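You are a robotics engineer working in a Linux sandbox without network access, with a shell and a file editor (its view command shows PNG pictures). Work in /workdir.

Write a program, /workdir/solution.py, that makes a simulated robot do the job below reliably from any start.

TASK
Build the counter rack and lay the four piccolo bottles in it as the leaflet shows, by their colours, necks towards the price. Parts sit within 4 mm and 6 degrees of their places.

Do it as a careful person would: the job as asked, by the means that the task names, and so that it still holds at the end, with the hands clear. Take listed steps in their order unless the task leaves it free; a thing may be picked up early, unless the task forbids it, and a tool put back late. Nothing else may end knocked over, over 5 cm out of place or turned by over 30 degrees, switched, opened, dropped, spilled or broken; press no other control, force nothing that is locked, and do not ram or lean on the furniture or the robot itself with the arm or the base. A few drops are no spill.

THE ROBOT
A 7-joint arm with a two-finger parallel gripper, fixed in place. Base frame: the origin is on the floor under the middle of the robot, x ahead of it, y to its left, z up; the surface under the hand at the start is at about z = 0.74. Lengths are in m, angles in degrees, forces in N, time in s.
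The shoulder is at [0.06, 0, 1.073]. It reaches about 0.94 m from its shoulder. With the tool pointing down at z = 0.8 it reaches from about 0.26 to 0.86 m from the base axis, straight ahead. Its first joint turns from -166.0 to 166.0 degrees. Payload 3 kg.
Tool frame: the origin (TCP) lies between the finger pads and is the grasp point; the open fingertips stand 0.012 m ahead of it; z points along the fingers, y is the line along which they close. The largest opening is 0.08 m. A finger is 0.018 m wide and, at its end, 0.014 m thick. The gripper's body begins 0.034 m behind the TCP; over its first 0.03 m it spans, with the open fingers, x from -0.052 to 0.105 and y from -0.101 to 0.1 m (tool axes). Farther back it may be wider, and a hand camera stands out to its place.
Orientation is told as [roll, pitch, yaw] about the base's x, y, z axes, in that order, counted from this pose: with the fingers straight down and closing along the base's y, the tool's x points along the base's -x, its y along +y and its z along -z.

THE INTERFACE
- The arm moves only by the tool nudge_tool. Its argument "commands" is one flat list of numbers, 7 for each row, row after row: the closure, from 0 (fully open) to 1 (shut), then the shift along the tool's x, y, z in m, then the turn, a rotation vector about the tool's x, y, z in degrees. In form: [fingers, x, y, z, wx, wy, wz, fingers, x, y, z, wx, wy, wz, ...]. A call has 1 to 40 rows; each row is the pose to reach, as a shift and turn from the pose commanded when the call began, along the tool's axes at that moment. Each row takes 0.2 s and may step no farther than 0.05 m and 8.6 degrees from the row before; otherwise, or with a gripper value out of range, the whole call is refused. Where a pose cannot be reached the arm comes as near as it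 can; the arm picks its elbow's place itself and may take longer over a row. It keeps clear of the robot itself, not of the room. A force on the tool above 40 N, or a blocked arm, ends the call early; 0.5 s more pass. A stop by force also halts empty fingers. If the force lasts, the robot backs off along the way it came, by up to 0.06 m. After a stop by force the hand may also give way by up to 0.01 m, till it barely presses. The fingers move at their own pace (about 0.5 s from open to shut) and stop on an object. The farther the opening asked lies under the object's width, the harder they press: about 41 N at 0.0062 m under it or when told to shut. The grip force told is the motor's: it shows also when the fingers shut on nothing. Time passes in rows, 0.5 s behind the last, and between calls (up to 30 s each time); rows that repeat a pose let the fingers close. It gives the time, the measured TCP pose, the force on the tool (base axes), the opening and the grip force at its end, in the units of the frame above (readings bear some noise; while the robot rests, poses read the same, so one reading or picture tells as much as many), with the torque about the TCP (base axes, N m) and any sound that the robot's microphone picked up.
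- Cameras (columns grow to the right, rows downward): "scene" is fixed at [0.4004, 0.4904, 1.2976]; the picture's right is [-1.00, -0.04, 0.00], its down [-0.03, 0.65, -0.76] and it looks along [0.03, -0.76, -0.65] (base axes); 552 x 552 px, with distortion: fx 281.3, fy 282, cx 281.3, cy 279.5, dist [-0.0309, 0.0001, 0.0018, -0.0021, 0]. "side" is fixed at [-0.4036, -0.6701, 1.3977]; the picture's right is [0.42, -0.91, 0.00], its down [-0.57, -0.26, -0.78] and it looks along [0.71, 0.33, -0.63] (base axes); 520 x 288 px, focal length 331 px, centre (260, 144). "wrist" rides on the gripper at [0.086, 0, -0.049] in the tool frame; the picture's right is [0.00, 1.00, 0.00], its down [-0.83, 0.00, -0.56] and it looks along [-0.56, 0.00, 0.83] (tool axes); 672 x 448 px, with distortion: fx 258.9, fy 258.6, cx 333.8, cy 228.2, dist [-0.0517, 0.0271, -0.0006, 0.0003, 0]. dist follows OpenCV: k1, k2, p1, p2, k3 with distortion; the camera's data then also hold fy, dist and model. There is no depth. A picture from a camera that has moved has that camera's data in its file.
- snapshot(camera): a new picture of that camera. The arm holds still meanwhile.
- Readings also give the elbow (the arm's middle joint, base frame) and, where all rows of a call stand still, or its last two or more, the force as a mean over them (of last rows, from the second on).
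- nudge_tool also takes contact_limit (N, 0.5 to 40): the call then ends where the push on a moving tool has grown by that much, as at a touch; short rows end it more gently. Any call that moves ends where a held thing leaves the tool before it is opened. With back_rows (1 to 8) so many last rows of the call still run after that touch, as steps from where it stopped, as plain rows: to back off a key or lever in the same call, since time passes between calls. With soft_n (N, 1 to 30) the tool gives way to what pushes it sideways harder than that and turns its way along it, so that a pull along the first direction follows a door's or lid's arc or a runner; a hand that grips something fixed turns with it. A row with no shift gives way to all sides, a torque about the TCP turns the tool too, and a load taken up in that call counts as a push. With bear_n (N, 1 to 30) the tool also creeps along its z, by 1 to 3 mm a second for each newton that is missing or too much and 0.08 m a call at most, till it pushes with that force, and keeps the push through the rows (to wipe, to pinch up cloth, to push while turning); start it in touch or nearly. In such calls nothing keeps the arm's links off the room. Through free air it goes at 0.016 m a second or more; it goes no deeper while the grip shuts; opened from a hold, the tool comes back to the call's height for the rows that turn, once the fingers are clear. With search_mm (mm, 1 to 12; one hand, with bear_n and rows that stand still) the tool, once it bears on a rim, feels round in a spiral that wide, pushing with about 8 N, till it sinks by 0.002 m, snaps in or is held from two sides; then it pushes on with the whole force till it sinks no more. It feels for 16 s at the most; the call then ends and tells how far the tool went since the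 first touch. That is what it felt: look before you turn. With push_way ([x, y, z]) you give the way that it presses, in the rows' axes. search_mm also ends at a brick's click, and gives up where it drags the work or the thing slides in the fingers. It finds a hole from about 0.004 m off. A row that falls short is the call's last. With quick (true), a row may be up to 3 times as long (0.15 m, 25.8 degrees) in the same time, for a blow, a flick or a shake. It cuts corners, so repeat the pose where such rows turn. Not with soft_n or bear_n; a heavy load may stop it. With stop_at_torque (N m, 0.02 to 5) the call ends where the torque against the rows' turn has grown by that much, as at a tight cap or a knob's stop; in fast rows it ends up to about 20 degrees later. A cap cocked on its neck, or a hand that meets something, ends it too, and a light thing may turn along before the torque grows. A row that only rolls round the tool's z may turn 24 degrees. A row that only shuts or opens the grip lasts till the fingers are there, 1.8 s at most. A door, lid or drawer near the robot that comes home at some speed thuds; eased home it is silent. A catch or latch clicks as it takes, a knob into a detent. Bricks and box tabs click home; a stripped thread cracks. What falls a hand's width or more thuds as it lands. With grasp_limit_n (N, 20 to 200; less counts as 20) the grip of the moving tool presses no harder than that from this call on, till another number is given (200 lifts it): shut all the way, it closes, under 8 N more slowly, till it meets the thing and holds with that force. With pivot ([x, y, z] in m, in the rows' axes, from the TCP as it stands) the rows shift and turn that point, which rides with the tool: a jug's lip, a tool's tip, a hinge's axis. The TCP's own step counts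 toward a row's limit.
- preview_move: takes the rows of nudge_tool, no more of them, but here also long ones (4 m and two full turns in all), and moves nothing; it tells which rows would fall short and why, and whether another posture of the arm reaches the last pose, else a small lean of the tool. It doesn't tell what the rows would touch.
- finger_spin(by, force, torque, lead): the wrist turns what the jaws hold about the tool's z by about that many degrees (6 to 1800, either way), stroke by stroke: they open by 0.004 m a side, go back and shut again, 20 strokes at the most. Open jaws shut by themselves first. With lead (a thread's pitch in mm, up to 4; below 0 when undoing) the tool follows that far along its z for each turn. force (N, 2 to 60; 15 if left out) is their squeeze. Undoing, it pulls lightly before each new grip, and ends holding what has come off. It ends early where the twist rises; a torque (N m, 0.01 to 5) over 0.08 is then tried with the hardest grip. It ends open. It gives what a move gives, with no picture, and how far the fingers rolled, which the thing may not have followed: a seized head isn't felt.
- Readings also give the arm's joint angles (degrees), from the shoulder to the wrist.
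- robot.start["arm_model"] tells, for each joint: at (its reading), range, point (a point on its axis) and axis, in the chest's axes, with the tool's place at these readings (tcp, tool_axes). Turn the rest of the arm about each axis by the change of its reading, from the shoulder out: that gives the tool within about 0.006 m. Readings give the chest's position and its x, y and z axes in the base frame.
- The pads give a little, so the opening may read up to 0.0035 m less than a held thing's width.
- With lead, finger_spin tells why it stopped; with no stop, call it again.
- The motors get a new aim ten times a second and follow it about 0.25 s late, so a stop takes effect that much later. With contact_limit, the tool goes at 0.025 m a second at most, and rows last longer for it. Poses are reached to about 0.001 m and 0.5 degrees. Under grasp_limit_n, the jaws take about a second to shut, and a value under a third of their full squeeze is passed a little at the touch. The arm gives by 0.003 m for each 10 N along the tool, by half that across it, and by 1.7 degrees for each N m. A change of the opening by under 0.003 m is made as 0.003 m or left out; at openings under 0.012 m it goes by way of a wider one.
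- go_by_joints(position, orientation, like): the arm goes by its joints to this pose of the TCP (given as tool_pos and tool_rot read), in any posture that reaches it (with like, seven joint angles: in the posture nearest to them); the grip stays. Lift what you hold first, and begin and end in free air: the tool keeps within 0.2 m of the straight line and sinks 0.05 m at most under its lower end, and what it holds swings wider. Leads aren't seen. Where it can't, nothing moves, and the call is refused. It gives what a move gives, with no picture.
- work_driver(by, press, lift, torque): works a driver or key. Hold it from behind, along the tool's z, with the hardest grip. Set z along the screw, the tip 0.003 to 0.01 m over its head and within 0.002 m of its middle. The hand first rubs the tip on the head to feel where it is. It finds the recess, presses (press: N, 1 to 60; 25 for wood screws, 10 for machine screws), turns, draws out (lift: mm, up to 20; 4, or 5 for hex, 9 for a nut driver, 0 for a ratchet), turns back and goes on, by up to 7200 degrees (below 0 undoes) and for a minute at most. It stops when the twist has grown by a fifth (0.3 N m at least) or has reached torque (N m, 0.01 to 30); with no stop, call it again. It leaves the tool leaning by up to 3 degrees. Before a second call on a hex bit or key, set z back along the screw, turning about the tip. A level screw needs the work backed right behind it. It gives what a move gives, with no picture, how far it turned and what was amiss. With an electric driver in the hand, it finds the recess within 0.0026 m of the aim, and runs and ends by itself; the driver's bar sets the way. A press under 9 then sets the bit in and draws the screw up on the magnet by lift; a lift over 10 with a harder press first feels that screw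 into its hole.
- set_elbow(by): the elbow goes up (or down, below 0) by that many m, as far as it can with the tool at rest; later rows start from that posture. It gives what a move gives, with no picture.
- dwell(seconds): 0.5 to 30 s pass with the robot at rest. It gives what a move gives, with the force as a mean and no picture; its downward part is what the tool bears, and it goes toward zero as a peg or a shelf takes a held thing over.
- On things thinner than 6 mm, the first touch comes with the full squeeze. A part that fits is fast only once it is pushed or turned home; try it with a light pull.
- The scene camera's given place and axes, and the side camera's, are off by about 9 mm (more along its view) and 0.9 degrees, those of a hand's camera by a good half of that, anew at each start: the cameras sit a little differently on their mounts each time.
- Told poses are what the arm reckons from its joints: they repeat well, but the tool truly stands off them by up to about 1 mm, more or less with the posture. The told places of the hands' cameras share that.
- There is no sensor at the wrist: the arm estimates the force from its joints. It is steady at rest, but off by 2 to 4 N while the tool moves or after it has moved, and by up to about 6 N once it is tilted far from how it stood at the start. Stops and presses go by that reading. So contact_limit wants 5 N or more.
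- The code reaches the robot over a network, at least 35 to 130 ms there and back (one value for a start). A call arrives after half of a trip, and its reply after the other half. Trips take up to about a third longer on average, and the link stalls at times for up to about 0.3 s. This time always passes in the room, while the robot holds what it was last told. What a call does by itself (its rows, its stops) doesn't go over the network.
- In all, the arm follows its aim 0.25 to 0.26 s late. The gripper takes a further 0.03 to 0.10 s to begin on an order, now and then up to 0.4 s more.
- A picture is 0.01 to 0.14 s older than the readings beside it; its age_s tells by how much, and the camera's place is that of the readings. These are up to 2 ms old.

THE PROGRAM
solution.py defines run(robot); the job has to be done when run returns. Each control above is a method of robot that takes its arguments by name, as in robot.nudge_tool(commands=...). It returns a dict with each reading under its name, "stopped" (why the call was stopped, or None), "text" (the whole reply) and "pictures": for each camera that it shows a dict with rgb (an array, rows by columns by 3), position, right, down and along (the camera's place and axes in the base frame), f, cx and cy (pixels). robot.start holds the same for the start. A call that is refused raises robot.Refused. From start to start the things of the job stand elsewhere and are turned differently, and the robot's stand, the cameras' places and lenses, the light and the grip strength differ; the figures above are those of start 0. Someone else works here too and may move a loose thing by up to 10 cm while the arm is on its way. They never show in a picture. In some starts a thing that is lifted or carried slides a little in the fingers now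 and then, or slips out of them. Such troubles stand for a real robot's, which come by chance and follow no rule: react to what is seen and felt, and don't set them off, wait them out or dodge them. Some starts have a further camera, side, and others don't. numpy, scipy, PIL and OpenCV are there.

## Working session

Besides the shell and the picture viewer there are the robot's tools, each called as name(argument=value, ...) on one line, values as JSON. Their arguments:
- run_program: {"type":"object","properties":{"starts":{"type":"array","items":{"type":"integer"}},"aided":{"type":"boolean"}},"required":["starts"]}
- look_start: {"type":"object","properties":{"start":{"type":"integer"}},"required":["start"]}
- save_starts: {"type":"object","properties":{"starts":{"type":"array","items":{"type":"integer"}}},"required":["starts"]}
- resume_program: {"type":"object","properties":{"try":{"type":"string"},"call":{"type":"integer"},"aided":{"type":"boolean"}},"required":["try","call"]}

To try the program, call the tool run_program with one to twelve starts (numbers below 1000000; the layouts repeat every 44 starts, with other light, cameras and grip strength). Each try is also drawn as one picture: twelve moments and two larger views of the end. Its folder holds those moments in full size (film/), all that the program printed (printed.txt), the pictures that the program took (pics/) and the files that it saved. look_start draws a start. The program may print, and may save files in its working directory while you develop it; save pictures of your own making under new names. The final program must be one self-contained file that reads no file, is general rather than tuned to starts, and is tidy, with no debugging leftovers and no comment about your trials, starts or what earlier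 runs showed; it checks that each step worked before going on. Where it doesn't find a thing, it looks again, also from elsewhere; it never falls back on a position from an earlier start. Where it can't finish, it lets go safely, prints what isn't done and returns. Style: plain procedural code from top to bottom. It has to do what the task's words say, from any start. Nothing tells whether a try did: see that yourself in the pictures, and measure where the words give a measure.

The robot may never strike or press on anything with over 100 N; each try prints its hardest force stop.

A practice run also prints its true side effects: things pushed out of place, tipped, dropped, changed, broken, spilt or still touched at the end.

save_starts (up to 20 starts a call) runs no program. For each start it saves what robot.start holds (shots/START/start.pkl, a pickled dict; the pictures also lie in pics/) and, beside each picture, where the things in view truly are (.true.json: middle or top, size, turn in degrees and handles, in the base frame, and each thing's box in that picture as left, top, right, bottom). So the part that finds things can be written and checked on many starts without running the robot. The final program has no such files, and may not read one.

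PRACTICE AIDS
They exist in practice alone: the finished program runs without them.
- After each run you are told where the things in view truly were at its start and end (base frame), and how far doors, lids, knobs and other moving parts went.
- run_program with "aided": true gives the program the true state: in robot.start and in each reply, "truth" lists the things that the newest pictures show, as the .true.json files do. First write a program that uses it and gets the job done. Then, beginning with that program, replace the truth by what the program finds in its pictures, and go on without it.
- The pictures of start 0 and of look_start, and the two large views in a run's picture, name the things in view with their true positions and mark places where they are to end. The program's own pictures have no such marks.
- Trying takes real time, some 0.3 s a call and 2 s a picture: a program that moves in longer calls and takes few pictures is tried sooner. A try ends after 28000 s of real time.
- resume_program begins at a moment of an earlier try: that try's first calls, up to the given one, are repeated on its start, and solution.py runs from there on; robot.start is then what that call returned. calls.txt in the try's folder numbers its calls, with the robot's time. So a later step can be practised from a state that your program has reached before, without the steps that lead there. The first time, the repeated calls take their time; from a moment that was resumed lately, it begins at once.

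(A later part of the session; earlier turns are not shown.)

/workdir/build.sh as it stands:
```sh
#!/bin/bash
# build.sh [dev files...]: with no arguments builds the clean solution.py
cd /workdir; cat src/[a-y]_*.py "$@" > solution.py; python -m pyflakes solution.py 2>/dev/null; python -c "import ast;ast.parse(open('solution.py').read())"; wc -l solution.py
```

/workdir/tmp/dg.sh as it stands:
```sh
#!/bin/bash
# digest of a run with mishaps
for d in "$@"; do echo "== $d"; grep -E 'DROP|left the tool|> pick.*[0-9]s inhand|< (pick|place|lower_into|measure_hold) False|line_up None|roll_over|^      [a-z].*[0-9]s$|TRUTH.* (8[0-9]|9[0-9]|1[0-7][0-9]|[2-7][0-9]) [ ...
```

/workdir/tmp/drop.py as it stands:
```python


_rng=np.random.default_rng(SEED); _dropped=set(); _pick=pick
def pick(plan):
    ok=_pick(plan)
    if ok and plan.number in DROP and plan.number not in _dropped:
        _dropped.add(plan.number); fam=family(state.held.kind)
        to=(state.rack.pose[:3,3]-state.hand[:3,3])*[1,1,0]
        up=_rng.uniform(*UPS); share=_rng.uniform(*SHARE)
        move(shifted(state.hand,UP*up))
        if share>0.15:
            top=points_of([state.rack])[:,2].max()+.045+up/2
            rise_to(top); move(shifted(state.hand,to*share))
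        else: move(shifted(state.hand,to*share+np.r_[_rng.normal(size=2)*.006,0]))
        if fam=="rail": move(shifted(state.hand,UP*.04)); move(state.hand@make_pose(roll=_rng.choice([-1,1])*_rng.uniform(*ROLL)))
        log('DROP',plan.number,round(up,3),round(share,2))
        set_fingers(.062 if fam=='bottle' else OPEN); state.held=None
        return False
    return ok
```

run_program(starts=[160,161,162,163,176,177,178,179,180,181], aided=true)

```text
start 160: the program ran to its end; ended at 513 s after 345 calls; force stops 0; side effects: none; picture: runs/049_start160/film.png
truly, at the start (base frame, m): rack plinth middle [0.616, 0.072, 0.767], turned 145.0 degrees; rack post middle [0.701, -0.16, 0.798], turned -85.0 degrees; rack post middle [0.706, -0.22, 0.798], turned -85.0 degrees; rack post middle [0.71, -0.28, 0.798], turned -85.0 degrees; rack post middle [0.715, -0.339, 0.798], turned -85.0 degrees; low cradle rail middle [0.618, -0.257, 0.762], turned -85.0 degrees; tall cradle rail middle [0.507, -0.289, 0.768], turned -105.0 degrees; piccolo bottle middle [0.604, 0.407, 0.775], turned -1.0 degrees; piccolo bottle middle [0.53, 0.408, 0.775], turned -1.0 degrees; piccolo bottle middle [0.678, 0.406, 0.775], turned -1.0 degrees; piccolo bottle middle [0.752, 0.405, 0.775], turned -1.0 degrees; parts board middle [0.639, 0.405, 0.747], turned -91.0 degrees
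truly, at the end (base frame, m): rack plinth middle [0.616, 0.072, 0.767], turned 145.0 degrees; rack post middle [0.731, 0.061, 0.807], turned -46.0 degrees; rack post middle [0.665, -0.032, 0.807], turned -72.0 degrees; rack post middle [0.567, 0.176, 0.807], turned -37.0 degrees; rack post middle [0.502, 0.083, 0.807], turned -79.0 degrees; low cradle rail middle [0.584, 0.026, 0.849], turned -35.0 degrees; tall cradle rail middle [0.65, 0.119, 0.855], turned -35.0 degrees; piccolo bottle middle [0.647, 0.047, 0.796], turned 145.0 degrees; piccolo bottle middle [0.581, 0.092, 0.796], turned 145.0 degrees; piccolo bottle middle [0.646, 0.045, 0.876], turned 145.0 degrees; piccolo bottle middle [0.582, 0.092, 0.876], turned 145.0 degrees; leaflet middle [0.963, 0.017, 0.873], turned -100.0 degrees; parts board middle [0.608, -0.257, 0.754], turned -85.0 degrees
placed 10 pics 77 cpu 65 err 1 0 0 1 1 0 1 1 1 1

start 161: the program ran to its end; ended at 492 s after 317 calls; force stops 0; side effects: none; picture: runs/049_start161/film.png
truly, at the start (base frame, m): rack plinth middle [0.483, 0.04, 0.767], turned -164.0 degrees; rack post middle [0.593, -0.206, 0.798], turned -99.0 degrees; rack post middle [0.584, -0.265, 0.798], turned -99.0 degrees; rack post middle [0.575, -0.325, 0.798], turned -99.0 degrees; rack post middle [0.565, -0.384, 0.798], turned -99.0 degrees; low cradle rail middle [0.49, -0.281, 0.762], turned -99.0 degrees; tall cradle rail middle [0.393, -0.251, 0.768], turned -93.0 degrees; piccolo bottle middle [0.443, 0.425, 0.775], turned -5.0 degrees; piccolo bottle middle [0.369, 0.431, 0.775], turned -5.0 degrees; piccolo bottle middle [0.517, 0.419, 0.775], turned -5.0 degrees; piccolo bottle middle [0.59, 0.413, 0.775],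 turned -5.0 degrees; parts board middle [0.478, 0.42, 0.747], turned -95.0 degrees
truly, at the end (base frame, m): rack plinth middle [0.483, 0.04, 0.767], turned -164.0 degrees; rack post middle [0.595, 0.013, 0.807], turned -45.0 degrees; rack post middle [0.563, 0.123, 0.807], turned -41.0 degrees; rack post middle [0.403, -0.042, 0.807], turned -65.0 degrees; rack post middle [0.372, 0.067, 0.807], turned -62.0 degrees; low cradle rail middle [0.499, -0.014, 0.849], turned 16.0 degrees; tall cradle rail middle [0.468, 0.095, 0.855], turned 16.0 degrees; piccolo bottle middle [0.447, 0.024, 0.876], turned -164.0 degrees; piccolo bottle middle [0.523, 0.047, 0.876], turned -164.0 degrees; piccolo bottle middle [0.447, 0.024, 0.796], turned -164.0 degrees; piccolo bottle middle [0.522, 0.049, 0.796], turned -164.0 degrees; leaflet middle [0.797, 0.11, 0.873], turned -91.0 degrees; parts board middle [0.481, -0.279, 0.754], turned -99.0 degrees
placed 10 pics 72 cpu 48 err 2 2 0 1 1 1 1 1 0 2

start 162: the program ran to its end; ended at 437 s after 305 calls; force stops 0; side effects: none; picture: runs/049_start162/film.png
truly, at the start (base frame, m): rack plinth middle [0.384, 0.375, 0.767], turned -146.0 degrees; rack post middle [0.625, 0.271, 0.798], turned -50.0 degrees; rack post middle [0.663, 0.225, 0.798], turned -50.0 degrees; rack post middle [0.702, 0.179, 0.798], turned -50.0 degrees; rack post middle [0.741, 0.133, 0.798], turned -50.0 degrees; low cradle rail middle [0.614, 0.144, 0.762], turned -50.0 degrees; tall cradle rail middle [0.545, 0.086, 0.768], turned -50.0 degrees; piccolo bottle middle [0.125, 0.545, 0.775], turned 49.0 degrees; piccolo bottle middle [0.077, 0.489, 0.775], turned 49.0 degrees; piccolo bottle middle [0.174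, 0.601, 0.775], turned 49.0 degrees; piccolo bottle middle [0.222, 0.657, 0.775], turned 49.0 degrees; parts board middle [0.15, 0.571, 0.747], turned -41.0 degrees
truly, at the end (base frame, m): rack plinth middle [0.384, 0.375, 0.767], turned -146.0 degrees; rack post middle [0.436, 0.478, 0.807], turned 3.0 degrees; rack post middle [0.499, 0.384, 0.807], turned -6.0 degrees; rack post middle [0.269, 0.368, 0.807], turned -2.0 degrees; rack post middle [0.332, 0.273, 0.807], turned -43.0 degrees; low cradle rail middle [0.415, 0.329, 0.849], turned 34.0 degrees; tall cradle rail middle [0.353, 0.423, 0.855], turned 34.0 degrees; piccolo bottle middle [0.352, 0.351, 0.876], turned -146.0 degrees; piccolo bottle middle [0.42, 0.395, 0.876], turned -146.0 degrees; piccolo bottle middle [0.352, 0.351, 0.796], turned -146.0 degrees; piccolo bottle middle [0.419, 0.394, 0.796], turned -146.0 degrees; leaflet middle [0.56, 0.656, 0.873], turned -37.0 degrees; parts board middle [0.606, 0.138, 0.754], turned -50.0 degrees
placed 10 pics 70 cpu 45 err 0 2 0 2 1 2 2 1 1 2

start 163: the program ran to its end; ended at 410 s after 295 calls; force stops 0; side effects: none; picture: runs/049_start163/film.png
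truly, at the start (base frame, m): rack plinth middle [0.418, 0.331, 0.767], turned 61.0 degrees; rack post middle [0.635, 0.269, 0.798], turned -46.0 degrees; rack post middle [0.677, 0.226, 0.798], turned -46.0 degrees; rack post middle [0.719, 0.183, 0.798], turned -46.0 degrees; rack post middle [0.761, 0.14, 0.798], turned -46.0 degrees; low cradle rail middle [0.522, 0.053, 0.762], turned -43.0 degrees; tall cradle rail middle [0.569, 0.078, 0.768], turned -46.0 degrees; piccolo bottle middle [0.192, 0.505, 0.775], turned 53.0 degrees; piccolo bottle middle [0.147, 0.446, 0.775], turned 53.0 degrees; piccolo bottle middle [0.237, 0.564, 0.775], turned 53.0 degrees; piccolo bottle middle [0.281, 0.623, 0.775], turned 53.0 degrees; parts board middle [0.626, 0.134, 0.754], turned -46.0 degrees
truly, at the end (base frame, m): rack plinth middle [0.418, 0.331, 0.767], turned 61.0 degrees; rack post middle [0.517, 0.39, 0.807], turned -10.0 degrees; rack post middle [0.418, 0.446, 0.807], turned -5.0 degrees; rack post middle [0.419, 0.216, 0.807], turned -16.0 degrees; rack post middle [0.319, 0.271, 0.807], turned -12.0 degrees; low cradle rail middle [0.369, 0.359, 0.849], turned 61.0 degrees; tall cradle rail middle [0.468, 0.303, 0.855], turned 60.0 degrees; piccolo bottle middle [0.396, 0.298, 0.796], turned 61.0 degrees; piccolo bottle middle [0.435, 0.367, 0.796], turned 61.0 degrees; piccolo bottle middle [0.396, 0.297, 0.876], turned 60.0 degrees; piccolo bottle middle [0.436, 0.367, 0.876], turned 60.0 degrees; parts board middle [0.627, 0.136, 0.754], turned -45.0 degrees; leaflet middle [0.604, 0.627, 0.873], turned -38.0 degrees
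placed 10 pics 71 cpu 46 err 1 1 1 1 0 1 1 0 1 2

start 176: the program ran to its end; ended at 460 s after 312 calls; force stops 0; side effects: none; picture: runs/049_start176/film.png
truly, at the start (base frame, m): rack plinth middle [0.346, -0.327, 0.767], turned 111.0 degrees; rack post middle [0.233, -0.574, 0.798], turned -138.0 degrees; rack post middle [0.189, -0.615, 0.798], turned -138.0 degrees; rack post middle [0.144, -0.655, 0.798], turned -138.0 degrees; rack post middle [0.1, -0.696, 0.798], turned -138.0 degrees; low cradle rail middle [0.106, -0.568, 0.762], turned -138.0 degrees; tall cradle rail middle [0.045, -0.502, 0.768], turned -138.0 degrees; piccolo bottle middle [0.574, -0.054, 0.775], turned -45.0 degrees; piccolo bottle middle [0.522, -0.001, 0.775], turned -45.0 degrees; piccolo bottle middle [0.627, -0.106, 0.775], turned -45.0 degrees; piccolo bottle middle [0.679, -0.159, 0.775], turned -45.0 degrees; parts board middle [0.598, -0.08, 0.747], turned -135.0 degrees
truly, at the end (base frame, m): rack plinth middle [0.346, -0.327, 0.767], turned 111.0 degrees; rack post middle [0.435, -0.4, 0.807], turned -103.0 degrees; rack post middle [0.329, -0.441, 0.807], turned -113.0 degrees; rack post middle [0.364, -0.213, 0.807], turned -80.0 degrees; rack post middle [0.258, -0.254, 0.807], turned -134.0 degrees; low cradle rail middle [0.294, -0.347, 0.849], turned -69.0 degrees; tall cradle rail middle [0.4, -0.307, 0.855], turned -69.0 degrees; piccolo bottle middle [0.329, -0.291, 0.876], turned 111.0 degrees; piccolo bottle middle [0.328, -0.291, 0.796], turned 111.0 degrees; piccolo bottle middle [0.357, -0.366, 0.876], turned 111.0 degrees; piccolo bottle middle [0.355, -0.367, 0.796], turned 111.0 degrees; leaflet middle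 [0.487, -0.63, 0.873], turned -125.0 degrees; parts board middle [0.099, -0.561, 0.754], turned -138.0 degrees
placed 10 pics 71 cpu 46 err 2 0 0 1 0 1 1 1 0 1

start 177: the program ran to its end; ended at 421 s after 299 calls; force stops 0; side effects: none; picture: runs/049_start177/film.png
truly, at the start (base frame, m): rack plinth middle [0.376, 0.492, 0.767], turned 26.0 degrees; rack post middle [0.616, 0.401, 0.798], turned -43.0 degrees; rack post middle [0.66, 0.361, 0.798], turned -43.0 degrees; rack post middle [0.704, 0.32, 0.798], turned -43.0 degrees; rack post middle [0.748, 0.279, 0.798], turned -43.0 degrees; low cradle rail middle [0.649, 0.308, 0.762], turned -44.0 degrees; tall cradle rail middle [0.56, 0.208, 0.768], turned -43.0 degrees; piccolo bottle middle [0.151, 0.688, 0.775], turned 38.0 degrees; piccolo bottle middle [0.092, 0.642, 0.775], turned 38.0 degrees; piccolo bottle middle [0.209, 0.733, 0.775], turned 38.0 degrees; piccolo bottle middle [0.268, 0.778, 0.775], turned 38.0 degrees; parts board middle [0.614, 0.267, 0.754], turned -43.0 degrees
truly, at the end (base frame, m): rack plinth middle [0.376, 0.492, 0.767], turned 26.0 degrees; rack post middle [0.441, 0.587, 0.807], turned -22.0 degrees; rack post middle [0.491, 0.484, 0.807], turned -18.0 degrees; rack post middle [0.311, 0.397, 0.807], turned -12.0 degrees; rack post middle [0.261, 0.5, 0.807], turned -9.0 degrees; low cradle rail middle [0.351, 0.543, 0.849], turned 26.0 degrees; tall cradle rail middle [0.401, 0.441, 0.855], turned 26.0 degrees; piccolo bottle middle [0.338, 0.478, 0.796], turned 26.0 degrees; piccolo bottle middle [0.41, 0.513, 0.796], turned 26.0 degrees; piccolo bottle middle [0.338, 0.479, 0.876], turned 26.0 degrees; piccolo bottle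 middle [0.411, 0.513, 0.876], turned 26.0 degrees; leaflet middle [0.546, 0.787, 0.873], turned -37.0 degrees; parts board middle [0.614, 0.267, 0.754], turned -43.0 degrees
placed 10 pics 69 cpu 43 err 0 0 1 0 0 1 0 0 1 1

start 178: the program ran to its end; ended at 497 s after 323 calls; force stops 0; side effects: none; picture: runs/049_start178/film.png
truly, at the start (base frame, m): rack plinth middle [0.432, 0.426, 0.767], turned 122.0 degrees; rack post middle [0.636, 0.317, 0.798], turned -47.0 degrees; rack post middle [0.677, 0.273, 0.798], turned -47.0 degrees; rack post middle [0.718, 0.229, 0.798], turned -47.0 degrees; rack post middle [0.76, 0.186, 0.798], turned -47.0 degrees; low cradle rail middle [0.635, 0.169, 0.762], turned -60.0 degrees; tall cradle rail middle [0.567, 0.128, 0.768], turned -47.0 degrees; piccolo bottle middle [0.168, 0.601, 0.775], turned 49.0 degrees; piccolo bottle middle [0.119, 0.545, 0.775], turned 49.0 degrees; piccolo bottle middle [0.217, 0.656, 0.775], turned 49.0 degrees; piccolo bottle middle [0.266, 0.712, 0.775], turned 49.0 degrees; parts board middle [0.193, 0.626, 0.747], turned -41.0 degrees; leaflet middle [0.606, 0.647, 0.873], turned -52.0 degrees
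truly, at the end (base frame, m): rack plinth middle [0.432, 0.426, 0.767], turned 122.0 degrees; rack post middle [0.533, 0.37, 0.807], turned -44.0 degrees; rack post middle [0.428, 0.541, 0.807], turned 6.0 degrees; rack post middle [0.435, 0.311, 0.807], turned 40.0 degrees; rack post middle [0.331, 0.482, 0.807], turned 31.0 degrees; low cradle rail middle [0.383, 0.396, 0.849], turned -58.0 degrees; tall cradle rail middle [0.481, 0.456, 0.855], turned 121.0 degrees; piccolo bottle middle [0.408, 0.458, 0.876], turned 122.0 degrees; piccolo bottle middle [0.45, 0.39, 0.876], turned 122.0 degrees; piccolo bottle middle [0.408, 0.458, 0.796], turned 122.0 degrees; piccolo bottle middle [0.45, 0.39, 0.796], turned 122.0 degrees; leaflet middle [0.606, 0.647, 0.873], turned -52.0 degrees; parts board middle [0.625, 0.183, 0.754], turned -47.0 degrees
placed 10 pics 76 cpu 55 err 0 1 2 1 1 1 1 1 0 1

start 179: the program ran to its end; ended at 548 s after 326 calls; force stops 0; side effects: none; picture: runs/049_start179/film.png
truly, at the start (base frame, m): rack plinth middle [0.518, 0.428, 0.767], turned -147.0 degrees; rack post middle [0.709, 0.34, 0.798], turned -47.0 degrees; rack post middle [0.75, 0.296, 0.798], turned -47.0 degrees; rack post middle [0.791, 0.252, 0.798], turned -47.0 degrees; rack post middle [0.833, 0.209, 0.798], turned -47.0 degrees; low cradle rail middle [0.705, 0.213, 0.762], turned -47.0 degrees; tall cradle rail middle [0.64, 0.151, 0.768], turned -47.0 degrees; piccolo bottle middle [0.261, 0.591, 0.775], turned 39.0 degrees; piccolo bottle middle [0.203, 0.544, 0.775], turned 39.0 degrees; piccolo bottle middle [0.318, 0.638, 0.775], turned 39.0 degrees; piccolo bottle middle [0.375, 0.684, 0.775], turned 39.0 degrees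; parts board middle [0.698, 0.206, 0.754], turned -47.0 degrees
truly, at the end (base frame, m): rack plinth middle [0.518, 0.428, 0.767], turned -147.0 degrees; rack post middle [0.57, 0.53, 0.807], turned -41.0 degrees; rack post middle [0.632, 0.435, 0.807], turned -6.0 degrees; rack post middle [0.403, 0.42, 0.807], turned 12.0 degrees; rack post middle [0.466, 0.325, 0.807], turned -29.0 degrees; low cradle rail middle [0.549, 0.381, 0.849], turned 33.0 degrees; tall cradle rail middle [0.486, 0.475, 0.855], turned 33.0 degrees; piccolo bottle middle [0.486, 0.404, 0.876], turned -147.0 degrees; piccolo bottle middle [0.486, 0.402, 0.796], turned -147.0 degrees; piccolo bottle middle [0.554, 0.445, 0.876], turned -147.0 degrees; piccolo bottle middle [0.554, 0.446, 0.796], turned -147.0 degrees; leaflet middle [0.659, 0.665, 0.873], turned -47.0 degrees; parts board middle [0.698, 0.206, 0.754], turned -47.0 degrees
placed 10 pics 77 cpu 106 err 1 1 1 1 1 1 1 1 1 1

start 180: the program ran to its end; ended at 418 s after 310 calls; force stops 0; side effects: none; picture: runs/049_start180/film.png
truly, at the start (base frame, m): rack plinth middle [0.369, 0.429, 0.767], turned -20.0 degrees; rack post middle [0.582, 0.347, 0.798], turned -40.0 degrees; rack post middle [0.628, 0.308, 0.798], turned -40.0 degrees; rack post middle [0.674, 0.27, 0.798], turned -40.0 degrees; rack post middle [0.721, 0.232, 0.798], turned -40.0 degrees; low cradle rail middle [0.576, 0.219, 0.762], turned 138.0 degrees; tall cradle rail middle [0.536, 0.151, 0.768], turned -40.0 degrees; piccolo bottle middle [0.117, 0.637, 0.775], turned 37.0 degrees; piccolo bottle middle [0.058, 0.593, 0.775], turned 37.0 degrees; piccolo bottle middle [0.176, 0.682, 0.775], turned 37.0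 degrees; piccolo bottle middle [0.236, 0.726, 0.775], turned 37.0 degrees; parts board middle [0.587, 0.212, 0.754], turned -40.0 degrees
truly, at the end (base frame, m): rack plinth middle [0.369, 0.429, 0.767], turned -20.0 degrees; rack post middle [0.482, 0.449, 0.807], turned -93.0 degrees; rack post middle [0.444, 0.342, 0.807], turned 1.0 degrees; rack post middle [0.295, 0.516, 0.807], turned 67.0 degrees; rack post middle [0.256, 0.41, 0.807], turned -5.0 degrees; low cradle rail middle [0.388, 0.482, 0.849], turned 160.0 degrees; tall cradle rail middle [0.349, 0.376, 0.855], turned -20.0 degrees; piccolo bottle middle [0.333, 0.446, 0.796], turned -20.0 degrees; piccolo bottle middle [0.408, 0.419, 0.796], turned -20.0 degrees; piccolo bottle middle [0.332, 0.446, 0.876], turned -20.0 degrees; piccolo bottle middle [0.407, 0.419, 0.876], turned -20.0 degrees; leaflet middle [0.664, 0.615, 0.873], turned -59.0 degrees; parts board middle [0.587, 0.212, 0.754], turned -40.0 degrees
placed 10 pics 72 cpu 44 err 0 0 1 1 1 1 1 1 1 1

start 181: the program ran to its end; ended at 424 s after 312 calls; force stops 0; side effects: none; picture: runs/049_start181/film.png
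truly, at the start (base frame, m): rack plinth middle [0.398, 0.39, 0.767], turned 78.0 degrees; rack post middle [0.619, 0.301, 0.798], turned -44.0 degrees; rack post middle [0.663, 0.259, 0.798], turned -44.0 degrees; rack post middle [0.706, 0.218, 0.798], turned -44.0 degrees; rack post middle [0.749, 0.176, 0.798], turned -44.0 degrees; low cradle rail middle [0.616, 0.184, 0.762], turned -63.0 degrees; tall cradle rail middle [0.56, 0.108, 0.768], turned -44.0 degrees; piccolo bottle middle [0.188, 0.61, 0.775], turned 46.0 degrees; piccolo bottle middle [0.137, 0.556, 0.775], turned 46.0 degrees; piccolo bottle middle [0.239, 0.663, 0.775], turned 46.0 degrees; piccolo bottle middle [0.29, 0.716, 0.775], turned 46.0 degrees; parts board middle [0.615, 0.166, 0.754], turned -44.0 degrees
truly, at the end (base frame, m): rack plinth middle [0.398, 0.39, 0.767], turned 78.0 degrees; rack post middle [0.475, 0.475, 0.807], turned 6.0 degrees; rack post middle [0.364, 0.5, 0.807], turned -17.0 degrees; rack post middle [0.433, 0.28, 0.807], turned -30.0 degrees; rack post middle [0.321, 0.305, 0.807], turned -27.0 degrees; low cradle rail middle [0.344, 0.402, 0.849], turned -102.0 degrees; tall cradle rail middle [0.454, 0.378, 0.855], turned 78.0 degrees; piccolo bottle middle [0.404, 0.43, 0.876], turned 78.0 degrees; piccolo bottle middle [0.387, 0.352, 0.876], turned 78.0 degrees; piccolo bottle middle [0.404, 0.43, 0.796], turned 78.0 degrees; piccolo bottle middle [0.386, 0.352, 0.796], turned 78.0 degrees; parts board middle [0.615, 0.166, 0.754], turned -44.0 degrees; leaflet middle [0.644, 0.658, 0.873], turned -51.0 degrees
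placed 10 pics 72 cpu 47 err 0 2 1 1 0 1 2 0 1 2
```

```bash
cd /workdir; N=25 tmp/dg.sh runs/049_* | grep -v find_rack
```

```text
== runs/049_start160
      pink bottle(528.6 408.1 777.2 | 89.7 0.0 -0.5) m+0.17/191s
      pink bottle(676.3 406.2 777.0 | 89.5 0.3 -0.8) m+0.13/171s
 > pick plan 3.8 #1 o0.061 pink bottle(528.6 408.1 777.2 | 89.7 0.0 -0.5) m+0.17/191s inhand(-20.0 -0.0 0.0 | -90.0 0.0 90.0)
 > pick plan 6.6 #8 o0.061 pink bottle(676.3 406.2 777.0 | 89.5 0.3 -0.8) m+0.13/171s inhand(20.0 0.0 0.0 | -90.0 -8.0 -90.0)
   [298] the held thing left the tool; the commanded pose is now the measured one 
  < line_up None  
 < place False 
== runs/049_start161
 < pick False 
== runs/049_start162
== runs/049_start163
== runs/049_start176
== runs/049_start177
== runs/049_start178
      pink bottle(217.7 654.5 776.1 | 89.1 -0.0 48.5) m+0.03/180s
 > pick plan 4.0 #1 o0.061 pink bottle(217.7 654.5 776.1 | 89.1 -0.0 48.5) m+0.03/180s inhand(20.0 -0.0 -0.0 | -90.0 0.0 -90.
 < place False 
 < pick False 
== runs/049_start179
      low rail(705.1 211.2 747.8 | -0.1 -0.1 133.3) m-0.06/352s
 > pick plan -1.5 #6 o0.036 low rail(705.1 211.2 747.8 | -0.1 -0.1 133.3) m-0.06/352s inhand(-0.0 0.0 17.0 | 180.0 0.0 0.0)
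 < place False 
== runs/049_start180
== runs/049_start181
```

```bash
cd /workdir; cat tmp/ctx.sh; for r in 161 178 179; do echo "=== $r"; grep -n -B16 -A2 "< pick False\|< place False" runs/049_start$r/log.txt | sed -E 's/ q \[[^]]*\]//' | cut -c1-190; done
```

```text
#!/bin/bash
# ctx.sh run pattern before after [nth]
n=$(grep -n -m${5:-1} -- "$2" $1/log.txt | tail -1 | cut -d: -f1); sed -n "$((n-$3)),$((n+$4))p" $1/log.txt | sed 's/ q \[[^]]*\]//' | cut -c1-${W:-170}; echo
=== 161
414-  [216] t 324.9 3  [0.5022, -0.013, 0.9264] [-0.3, 0.0, 15.7] F [0.2, -2.2, 0.4] w 0.0801  
415-  TRUTH low cradle rail [0.499, -0.014, 0.849] 16.0 0 21
416-  [217] pic 50
417-  > check_place 6 [view]
418-   < best_fit low rail(499.8 -13.8 836.0 | 0.4 -0.0 -164.1) m-0.01/340  
419-   < best_fit rack(483.5 40.5 738.9 | 0.2 -0.2 -163.8) m-0.00/864  
420-  < check_place True cpu0.4 
421- < place True cpu1.3 
422- < best_plan plan 4.5 #7 o0.036 tall rail(392.4 -249.6 747.6 | -0.3 -0.1 87.1) m+0.10/231 inhand(-0.0 0.0 23.0 | 180.0 0.0 -0.0)  
423- > pick plan 4.5 #7 o0.036 tall rail(392.4 -249.6 747.6 | -0.3 -0.1 87.1) m+0.10/231 inhand(-0.0 0.0 23.0 | 180.0 0.0 -0.0)
424-  [218] t 326.6 2  [0.5021, -0.0131, 0.9352] [-0.3, 0.0, 15.7] F [0.4, -2.1, -0.8] w 0.0801  
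425-  [219] t 330.4 16  [0.3913, -0.2494, 0.9361] [0.3, 0.3, -93.0] F [0.7, -2.1, 0.7] w 0.0801  
426-  [220] t 331.8 4  [0.3923, -0.2499, 0.846] [0.3, -0.3, -93.0] F [1.7, -2.1, -1.2] w 0.0801  
427-  TRUTH tall cradle rail [0.453, -0.269, 0.768] -93.0 0 63
428-  [221] pic 51
429-  < best_fit tall rail(391.4 -252.9 748.4 | -0.2 0.2 88.3) m-0.48/377  
430: < pick False cpu0.2 
431- [222] t 333.5 4  [0.3922, -0.2501, 0.9498] [0.3, -0.3, -93.0] F [-0.2, -1.0, 0.0] w 0.0801  
432- [223] t 334.7 3  [0.3921, -0.2501, 0.9497] [0.3, -0.3, -93.0] F [-0.1, -1.2, 0.3] w 0.0801  
=== 178
356-   [177] t 257.6 2  [0.4359, 0.3098, 0.8411] [-0.3, -2.0, 120.5] F [-1.7, -1.4, 0.8] w 0.019  
357-   [178] t 258.6 2  [0.435, 0.3085, 0.8411] [-0.2, -2.7, 120.5] F [-0.6, -1.9, -1.9] w 0.019  
358-   [179] t 259.5 2  [0.4361, 0.3094, 0.8407] [-0.3, -2.0, 120.5] F [-2.6, -0.5, -1.4] w 0.019  
359-  < line_up (435.5 309.1 824.0 | -179.8 2.3 -59.6)  
360-  > lower_into (435.5 309.1 824.0 | -179.8 2.3 -59.6)
361-   [180] t 261.7 8 {'contact_limit': 10} [0.4355, 0.3089, 0.8247] [-0.1, -2.0, 120.5] F [-2.2, -2.1, 1.4] w 0.019 STOP stopped in row 8: the force on the tool changed by as much as was a
362-  < lower_into True cpu0.0 
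363-  [181] t 263.0 3  [0.4355, 0.3089, 0.8247] [-0.1, -2.0, 120.5] F [-2.4, -1.8, 0.8] w 0.036  
364-  [182] t 264.6 5  [0.4363, 0.3067, 0.8992] [-0.1, -2.0, 120.5] F [-0.6, -2.2, -0.8] w 0.036  
365-  [183] t 266.1 3  [0.4364, 0.3067, 0.8992] [-0.1, -2.0, 120.5] F [-0.5, -2.2, -0.8] w 0.08  
366-  TRUTH rack post [0.435, 0.311, 0.807] 40.0 0 22
367-  [184] pic 45
368-  > check_place 2 [view]
369-   < best_fit post(435.6 307.6 809.0 | 0.1 1.5 120.8) m+0.02/101  
370-   < best_fit rack(431.5 424.9 739.7 | 0.2 -0.2 121.4) m+0.02/670  
371-  < check_place False cpu0.3 
372: < place False cpu1.2 
373- [185] t 267.7 3  [0.4365, 0.3063, 0.9511] [-0.2, -2.0, 120.5] F [-1.5, -3.8, -1.3] w 0.08  
374- [186] t 268.9 3  [0.4364, 0.3063, 0.9507] [-0.1, -2.0, 120.5] F [-1.5, -3.7, -1.3] w 0.08  
--
411-  < best_fit green bottle(167.8 600.5 774.4 | 89.7 0.0 49.0) m+0.15/88  
412-  < best_fit pink bottle(118.7 546.0 774.2 | 89.8 -0.1 48.4) m+0.06/92  
413-  < best_fit tall rail(567.0 125.4 748.4 | 1.6 0.3 133.3) m+0.07/172  
414-  < best_fit low rail(636.6 167.6 747.1 | -0.8 0.5 119.6) m+0.03/177  
415- < survey None cpu0.2 
416-      green bottle(167.8 600.5 774.4 | 89.7 0.0 49.0) m+0.15/88
417-      tall rail(567.0 125.4 748.4 | 1.6 0.3 133.3) m+0.07/172
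418-      pink bottle(118.7 546.0 774.2 | 89.8 -0.1 48.4) m+0.06/92
419-      low rail(636.6 167.6 747.1 | -0.8 0.5 119.6) m+0.03/177
420- < best_plan plan 5.3 #6 o0.036 low rail(636.6 167.6 747.1 | -0.8 0.5 119.6) m+0.03/177 inhand(-0.0 0.0 17.0 | 180.0 0.0 -0.0)  
421- > pick plan 5.3 #6 o0.036 low rail(636.6 167.6 747.1 | -0.8 0.5 119.6) m+0.03/177 inhand(-0.0 0.0 17.0 | 180.0 0.0 -0.0)
422-  [195] t 284.0 15  [0.6348, 0.1672, 1.0505] [1.0, -0.4, -60.3] F [-1.0, -1.5, 0.1] w 0.08  
423-  [196] t 293.2 7 {'contact_limit': 14} [0.6352, 0.1668, 0.8392] [1.0, -0.4, -60.2] F [-0.5, -1.5, 1.9] w 0.08  
424-  TRUTH low cradle rail [0.606, 0.174, 0.762] -62.0 0 29
425-  [197] pic 49
426-  < best_fit low rail(631.2 166.4 747.2 | -1.5 1.0 118.4) m-0.39/404  
427: < pick False cpu0.2 
428- [198] t 294.8 4  [0.6352, 0.1676, 0.9498] [1.0, -0.4, -60.2] F [-1.6, -3.6, -0.3] w 0.08  
429- [199] t 295.9 3  [0.6352, 0.1676, 0.9497] [1.0, -0.4, -60.2] F [-1.5, -3.5, -0.2] w 0.08  
=== 179
634-   [308] t 520.4 2  [0.4972, 0.3865, 0.8897] [0.6, 0.2, -56.8] F [-0.5, -0.4, -4.2] w 0.0516  
635-   [309] t 521.4 2  [0.4973, 0.3855, 0.8911] [-0.1, 0.6, -56.3] F [0.2, -0.6, -3.6] w 0.0516  
636-   [310] t 522.5 2  [0.4977, 0.386, 0.8908] [-0.1, 0.6, -56.3] F [0.0, -0.7, -3.6] w 0.0516  
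637-  < line_up (497.3 385.9 873.5 | 179.9 -0.5 123.5)  
638-  > lower_into (497.3 385.9 873.5 | 179.9 -0.5 123.5)
639-   [311] t 524.7 8 {'contact_limit': 10} [0.4971, 0.3862, 0.8749] [0.5, 0.7, -56.8] F [-0.6, -2.4, 3.1] w 0.0516  
640-  < lower_into True cpu0.0 
641-  [312] t 527.0 3  [0.4971, 0.3861, 0.875] [0.3, 0.7, -56.8] F [0.4, -1.2, -0.3] w 0.0616  
642-  [313] t 528.6 5  [0.4972, 0.3848, 0.9465] [0.3, 0.7, -56.8] F [0.4, -0.4, -0.6] w 0.0616  
643-  [314] t 530.1 3  [0.4972, 0.3848, 0.9465] [0.3, 0.7, -56.8] F [0.4, -0.4, -0.6] w 0.0796  
644-  TRUTH piccolo bottle [0.486, 0.404, 0.876] -147.0 90 13
645-  [315] pic 73
646-  > check_place 9 [view]
647-   < best_fit green bottle(485.5 403.1 876.9 | 89.0 -0.2 -146.5) m+0.14/182  
648-   < best_fit rack(517.4 426.7 738.3 | 0.1 -0.3 -146.5) m+0.09/1025  
649-  < check_place False cpu0.6 
650: < place False cpu2.3 
651- [316] t 532.1 3  [0.4973, 0.3848, 0.9465] [0.3, 0.7, -56.8] F [0.3, -0.4, -0.5] w 0.0796  
652- > inspect_rack
```

```bash
cd /workdir; cat > tmp/cfg.py <<'E'

SEED=int(time.time()*1000)%100000 if (time:=__import__('time')) else 0
DROP=set(int(x) for x in np.random.default_rng(SEED).choice([0,1,6,7,8,9],3,replace=False)); UPS=(.0,.06); SHARE=(0,.6); ROLL=(0,6)
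E
./build.sh tmp/devhook.py tmp/cfg.py tmp/drop.py
```

```text
1463 solution.py
```

run_program(starts=[182,183,184,185,186,187,188,189], aided=true)

```text
start 182: the program ran to its end; ended at 647 s after 390 calls; force stops 0; side effects: none; picture: runs/050_start182/film.png
truly, at the start (base frame, m): rack plinth middle [0.437, 0.395, 0.767], turned -150.0 degrees; rack post middle [0.691, 0.348, 0.798], turned -47.0 degrees; rack post middle [0.732, 0.305, 0.798], turned -47.0 degrees; rack post middle [0.774, 0.261, 0.798], turned -47.0 degrees; rack post middle [0.815, 0.218, 0.798], turned -47.0 degrees; low cradle rail middle [0.688, 0.221, 0.762], turned -47.0 degrees; tall cradle rail middle [0.622, 0.159, 0.768], turned -47.0 degrees; piccolo bottle middle [0.225, 0.597, 0.775], turned 47.0 degrees; piccolo bottle middle [0.175, 0.543, 0.775], turned 47.0 degrees; piccolo bottle middle [0.276, 0.651, 0.775], turned 47.0 degrees; piccolo bottle middle [0.327, 0.705, 0.775], turned 47.0 degrees; parts board middle [0.68, 0.214, 0.754], turned -47.0 degrees
truly, at the end (base frame, m): rack plinth middle [0.438, 0.395, 0.767], turned -151.0 degrees; rack post middle [0.497, 0.494, 0.807], turned -30.0 degrees; rack post middle [0.323, 0.396, 0.807], turned -26.0 degrees; rack post middle [0.552, 0.395, 0.807], turned -7.0 degrees; rack post middle [0.379, 0.295, 0.807], turned -18.0 degrees; low cradle rail middle [0.466, 0.346, 0.849], turned 30.0 degrees; tall cradle rail middle [0.41, 0.445, 0.855], turned 30.0 degrees; piccolo bottle middle [0.474, 0.411, 0.796], turned -151.0 degrees; piccolo bottle middle [0.405, 0.372, 0.796], turned -150.0 degrees; piccolo bottle middle [0.474, 0.412, 0.876], turned -151.0 degrees;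 piccolo bottle middle [0.405, 0.372, 0.876], turned 29.0 degrees; leaflet middle [0.712, 0.588, 0.873], turned -42.0 degrees; parts board middle [0.68, 0.214, 0.754], turned -47.0 degrees
placed 10 pics 89 cpu 53 err 1 0 2 2 1 0 1 0 1 0

start 183: the program ran to its end; ended at 903 s after 386 calls; force stops 0; side effects: none; picture: runs/050_start183/film.png
truly, at the start (base frame, m): rack plinth middle [0.517, 0.099, 0.767], turned 144.0 degrees; rack post middle [0.635, -0.148, 0.798], turned -100.0 degrees; rack post middle [0.625, -0.207, 0.798], turned -100.0 degrees; rack post middle [0.615, -0.266, 0.798], turned -100.0 degrees; rack post middle [0.605, -0.325, 0.798], turned -100.0 degrees; low cradle rail middle [0.531, -0.221, 0.762], turned -100.0 degrees; tall cradle rail middle [0.443, -0.206, 0.768], turned -100.0 degrees; piccolo bottle middle [0.502, 0.478, 0.775], turned 4.0 degrees; piccolo bottle middle [0.429, 0.473, 0.775], turned 4.0 degrees; piccolo bottle middle [0.576, 0.483, 0.775], turned 4.0 degrees; piccolo bottle middle [0.65, 0.489, 0.775], turned 4.0 degrees
truly, at the end (base frame, m): rack plinth middle [0.517, 0.1, 0.767], turned 144.0 degrees; rack post middle [0.631, 0.088, 0.807], turned -91.0 degrees; rack post middle [0.565, -0.005, 0.807], turned -69.0 degrees; rack post middle [0.469, 0.204, 0.807], turned -49.0 degrees; rack post middle [0.403, 0.111, 0.807], turned -118.0 degrees; low cradle rail middle [0.497, -0.065, 0.778], turned -125.0 degrees; tall cradle rail middle [0.42, -0.203, 0.768], turned -83.0 degrees; piccolo bottle middle [0.502, 0.478, 0.775], turned 4.0 degrees; piccolo bottle middle [0.429, 0.473, 0.775], turned 4.0 degrees; piccolo bottle middle [0.483, 0.121, 0.796], turned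 144.0 degrees; piccolo bottle middle [0.546, 0.072, 0.796], turned 144.0 degrees; parts board middle [0.521, -0.22, 0.754], turned -100.0 degrees; leaflet middle [0.855, 0.143, 0.873], turned -88.0 degrees
Not done: step 7, a low rail.
Not done: step 8, a tall rail.
Not done: step 9, a pink bottle.
Not done: step 10, a green bottle.
placed 6 pics 107 cpu 386 err 2 1 1 2 1 1 99 99 80 80

start 184: the program ran to its end; ended at 647 s after 391 calls; force stops 0; side effects: none; picture: runs/050_start184/film.png
truly, at the start (base frame, m): rack plinth middle [0.332, 0.383, 0.767], turned 174.0 degrees; rack post middle [0.635, 0.286, 0.798], turned -49.0 degrees; rack post middle [0.674, 0.241, 0.798], turned -49.0 degrees; rack post middle [0.714, 0.196, 0.798], turned -49.0 degrees; rack post middle [0.754, 0.151, 0.798], turned -49.0 degrees; low cradle rail middle [0.627, 0.159, 0.762], turned -49.0 degrees; tall cradle rail middle [0.559, 0.099, 0.768], turned -49.0 degrees; piccolo bottle middle [0.061, 0.599, 0.775], turned 47.0 degrees; piccolo bottle middle [0.011, 0.545, 0.775], turned 47.0 degrees; piccolo bottle middle [0.112, 0.653, 0.775], turned 47.0 degrees; piccolo bottle middle [0.162, 0.707, 0.775], turned 47.0 degrees; parts board middle [0.087, 0.623, 0.747], turned -43.0 degrees; leaflet middle [0.524, 0.647, 0.873], turned -46.0 degrees
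truly, at the end (base frame, m): rack plinth middle [0.332, 0.383, 0.767], turned 174.0 degrees; rack post middle [0.436, 0.43, 0.807], turned -35.0 degrees; rack post middle [0.426, 0.317, 0.807], turned -60.0 degrees; rack post middle [0.227, 0.337, 0.807], turned -55.0 degrees; rack post middle [0.238, 0.45, 0.807], turned 7.0 degrees; low cradle rail middle [0.326, 0.328, 0.849], turned -6.0 degrees; tall cradle rail middle [0.338, 0.441, 0.855], turned 174.0 degrees; piccolo bottle middle [0.292, 0.385, 0.876], turned 174.0 degrees; piccolo bottle middle [0.371, 0.377, 0.876], turned 174.0 degrees; piccolo bottle middle [0.292, 0.384, 0.796], turned 174.0 degrees; piccolo bottle middle [0.371, 0.375, 0.796], turned 174.0 degrees; leaflet middle [0.524, 0.647, 0.873], turned -46.0 degrees; parts board middle [0.619, 0.152, 0.754], turned -49.0 degrees
placed 10 pics 87 cpu 50 err 0 1 1 0 2 1 2 1 2 2

start 185: the program ran to its end; ended at 613 s after 380 calls; force stops 0; side effects: none; picture: runs/050_start185/film.png
truly, at the start (base frame, m): rack plinth middle [0.441, 0.424, 0.767], turned -130.0 degrees; rack post middle [0.651, 0.292, 0.798], turned -46.0 degrees; rack post middle [0.693, 0.249, 0.798], turned -46.0 degrees; rack post middle [0.735, 0.206, 0.798], turned -46.0 degrees; rack post middle [0.777, 0.163, 0.798], turned -46.0 degrees; low cradle rail middle [0.65, 0.165, 0.762], turned -46.0 degrees; tall cradle rail middle [0.575, 0.113, 0.768], turned 157.0 degrees; piccolo bottle middle [0.17, 0.597, 0.775], turned 49.0 degrees; piccolo bottle middle [0.121, 0.542, 0.775], turned 49.0 degrees; piccolo bottle middle [0.219, 0.653, 0.775], turned 49.0 degrees; piccolo bottle middle [0.268, 0.708, 0.775], turned 49.0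 degrees; parts board middle [0.195, 0.623, 0.747], turned -41.0 degrees
truly, at the end (base frame, m): rack plinth middle [0.441, 0.425, 0.767], turned -130.0 degrees; rack post middle [0.55, 0.464, 0.807], turned -7.0 degrees; rack post middle [0.462, 0.538, 0.807], turned -3.0 degrees; rack post middle [0.333, 0.386, 0.807], turned -29.0 degrees; rack post middle [0.42, 0.312, 0.807], turned -9.0 degrees; low cradle rail middle [0.485, 0.388, 0.849], turned 49.0 degrees; tall cradle rail middle [0.397, 0.462, 0.855], turned -130.0 degrees; piccolo bottle middle [0.469, 0.453, 0.796], turned -130.0 degrees; piccolo bottle middle [0.418, 0.391, 0.796], turned -130.0 degrees; piccolo bottle middle [0.471, 0.452, 0.876], turned -130.0 degrees; piccolo bottle middle [0.417, 0.393, 0.876], turned -130.0 degrees; leaflet middle [0.72, 0.54, 0.873], turned -49.0 degrees; parts board middle [0.643, 0.158, 0.754], turned -46.0 degrees
placed 10 pics 86 cpu 50 err 1 1 1 0 0 1 0 0 2 2

start 186: the program ran to its end; ended at 619 s after 381 calls; force stops 0; side effects: none; picture: runs/050_start186/film.png
truly, at the start (base frame, m): rack plinth middle [0.366, 0.414, 0.767], turned 10.0 degrees; rack post middle [0.635, 0.353, 0.798], turned -45.0 degrees; rack post middle [0.677, 0.311, 0.798], turned -45.0 degrees; rack post middle [0.72, 0.268, 0.798], turned -45.0 degrees; rack post middle [0.763, 0.226, 0.798], turned -45.0 degrees; low cradle rail middle [0.636, 0.225, 0.762], turned -45.0 degrees; tall cradle rail middle [0.572, 0.161, 0.768], turned -45.0 degrees; piccolo bottle middle [0.149, 0.626, 0.775], turned 41.0 degrees; piccolo bottle middle [0.093, 0.578, 0.775], turned 41.0 degrees; piccolo bottle middle [0.204, 0.675, 0.775], turned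 41.0 degrees; piccolo bottle middle [0.259, 0.724, 0.775], turned 41.0 degrees; parts board middle [0.176, 0.648, 0.747], turned -49.0 degrees
truly, at the end (base frame, m): rack plinth middle [0.366, 0.414, 0.767], turned 10.0 degrees; rack post middle [0.455, 0.487, 0.807], turned -21.0 degrees; rack post middle [0.474, 0.375, 0.807], turned -1.0 degrees; rack post middle [0.277, 0.341, 0.807], turned -12.0 degrees; rack post middle [0.258, 0.453, 0.807], turned -22.0 degrees; low cradle rail middle [0.356, 0.471, 0.849], turned 10.0 degrees; tall cradle rail middle [0.376, 0.358, 0.855], turned 10.0 degrees; piccolo bottle middle [0.326, 0.411, 0.796], turned 10.0 degrees; piccolo bottle middle [0.405, 0.426, 0.796], turned 10.0 degrees; piccolo bottle middle [0.326, 0.41, 0.876], turned 10.0 degrees; piccolo bottle middle [0.405, 0.424, 0.876], turned 10.0 degrees; leaflet middle [0.605, 0.666, 0.873], turned -46.0 degrees; parts board middle [0.629, 0.218, 0.754], turned -45.0 degrees
placed 10 pics 84 cpu 49 err 0 1 0 1 1 0 1 0 1 1

start 187: the program ran to its end; ended at 642 s after 416 calls; force stops 0; side effects: none; picture: runs/050_start187/film.png
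truly, at the start (base frame, m): rack plinth middle [0.364, 0.344, 0.767], turned -3.0 degrees; rack post middle [0.619, 0.243, 0.798], turned -36.0 degrees; rack post middle [0.668, 0.208, 0.798], turned -36.0 degrees; rack post middle [0.716, 0.172, 0.798], turned -36.0 degrees; rack post middle [0.765, 0.137, 0.798], turned -36.0 degrees; low cradle rail middle [0.611, 0.092, 0.762], turned -42.0 degrees; tall cradle rail middle [0.586, 0.045, 0.768], turned -36.0 degrees; piccolo bottle middle [0.11, 0.577, 0.775], turned 56.0 degrees; piccolo bottle middle [0.068, 0.516, 0.775], turned 56.0 degrees; piccolo bottle middle [0.151, 0.638, 0.775], turned 56.0 degrees; piccolo bottle middle [0.193, 0.699, 0.775], turned 56.0 degrees; parts board middle [0.633, 0.109, 0.754], turned -36.0 degrees
truly, at the end (base frame, m): rack plinth middle [0.364, 0.344, 0.767], turned -3.0 degrees; rack post middle [0.467, 0.395, 0.807], turned -48.0 degrees; rack post middle [0.461, 0.282, 0.807], turned -13.0 degrees; rack post middle [0.261, 0.293, 0.807], turned 7.0 degrees; rack post middle [0.267, 0.407, 0.807], turned -34.0 degrees; low cradle rail middle [0.367, 0.401, 0.849], turned 177.0 degrees; tall cradle rail middle [0.361, 0.288, 0.855], turned 177.0 degrees; piccolo bottle middle [0.324, 0.352, 0.796], turned -3.0 degrees; piccolo bottle middle [0.404, 0.346, 0.796], turned -3.0 degrees; piccolo bottle middle [0.324, 0.35, 0.876], turned -3.0 degrees; piccolo bottle middle [0.404, 0.346, 0.876], turned -3.0 degrees; leaflet middle [0.629, 0.565, 0.873], turned -43.0 degrees; parts board middle [0.633, 0.109, 0.754], turned -36.0 degrees
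placed 10 pics 96 cpu 65 err 2 0 1 1 1 0 0 1 0 0

start 188: the program ran to its end; ended at 588 s after 368 calls; force stops 0; side effects: none; picture: runs/050_start188/film.png
truly, at the start (base frame, m): rack plinth middle [0.303, 0.403, 0.767], turned -97.0 degrees; rack post middle [0.58, 0.321, 0.798], turned -55.0 degrees; rack post middle [0.614, 0.272, 0.798], turned -55.0 degrees; rack post middle [0.648, 0.222, 0.798], turned -55.0 degrees; rack post middle [0.683, 0.173, 0.798], turned -55.0 degrees; low cradle rail middle [0.557, 0.195, 0.762], turned -55.0 degrees; tall cradle rail middle [0.484, 0.144, 0.768], turned -55.0 degrees; piccolo bottle middle [0.061, 0.631, 0.775], turned 36.0 degrees; piccolo bottle middle [0.001, 0.588, 0.775], turned 36.0 degrees; piccolo bottle middle [0.122, 0.674, 0.775], turned 36.0 degrees; piccolo bottle middle [0.182, 0.717, 0.775], turned 36.0 degrees; leaflet middle [0.474, 0.728, 0.873], turned -46.0 degrees; parts board middle [0.091, 0.65, 0.747], turned -54.0 degrees
truly, at the end (base frame, m): rack plinth middle [0.303, 0.403, 0.767], turned -97.0 degrees; rack post middle [0.372, 0.495, 0.807], turned -56.0 degrees; rack post middle [0.259, 0.509, 0.807], turned 17.0 degrees; rack post middle [0.347, 0.297, 0.807], turned -8.0 degrees; rack post middle [0.234, 0.311, 0.807], turned -18.0 degrees; low cradle rail middle [0.359, 0.396, 0.849], turned 83.0 degrees; tall cradle rail middle [0.247, 0.411, 0.855], turned 83.0 degrees; piccolo bottle middle [0.301, 0.363, 0.876], turned -97.0 degrees; piccolo bottle middle [0.312, 0.442, 0.876], turned -97.0 degrees; piccolo bottle middle [0.301, 0.363, 0.796], turned -97.0 degrees; piccolo bottle middle [0.311, 0.442, 0.796], turned -97.0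 degrees; parts board middle [0.549, 0.19, 0.754], turned -55.0 degrees; leaflet middle [0.474, 0.728, 0.873], turned -46.0 degrees
placed 10 pics 84 cpu 49 err 1 1 0 0 0 0 1 1 0 1

start 189: the program ran to its end; ended at 881 s after 506 calls; force stops 0; side effects: none; picture: runs/050_start189/film.png
truly, at the start (base frame, m): rack plinth middle [0.369, 0.439, 0.767], turned 141.0 degrees; rack post middle [0.6, 0.342, 0.798], turned -48.0 degrees; rack post middle [0.64, 0.297, 0.798], turned -48.0 degrees; rack post middle [0.68, 0.253, 0.798], turned -48.0 degrees; rack post middle [0.72, 0.208, 0.798], turned -48.0 degrees; low cradle rail middle [0.593, 0.215, 0.762], turned -48.0 degrees; tall cradle rail middle [0.526, 0.155, 0.768], turned -48.0 degrees; piccolo bottle middle [0.141, 0.647, 0.775], turned 44.0 degrees; piccolo bottle middle [0.088, 0.596, 0.775], turned 44.0 degrees; piccolo bottle middle [0.195, 0.698, 0.775], turned 44.0 degrees; piccolo bottle middle [0.248, 0.749, 0.775], turned 44.0 degrees; parts board middle [0.586, 0.208, 0.754], turned -48.0 degrees
truly, at the end (base frame, m): rack plinth middle [0.369, 0.439, 0.767], turned 141.0 degrees; rack post middle [0.483, 0.421, 0.807], turned -16.0 degrees; rack post middle [0.327, 0.546, 0.807], turned 17.0 degrees; rack post middle [0.411, 0.331, 0.807], turned 26.0 degrees; rack post middle [0.255, 0.457, 0.807], turned 31.0 degrees; low cradle rail middle [0.334, 0.394, 0.849], turned 141.0 degrees; tall cradle rail middle [0.405, 0.483, 0.855], turned 141.0 degrees; piccolo bottle middle [0.398, 0.411, 0.796], turned 141.0 degrees; piccolo bottle middle [0.336, 0.462, 0.796], turned 141.0 degrees; piccolo bottle middle [0.398, 0.411, 0.876], turned 141.0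 degrees; piccolo bottle middle [0.336, 0.46, 0.876], turned 141.0 degrees; leaflet middle [0.652, 0.595, 0.873], turned -48.0 degrees; parts board middle [0.586, 0.208, 0.754], turned -48.0 degrees
placed 10 pics 111 cpu 117 err 1 1 1 1 1 0 1 0 1 1
```

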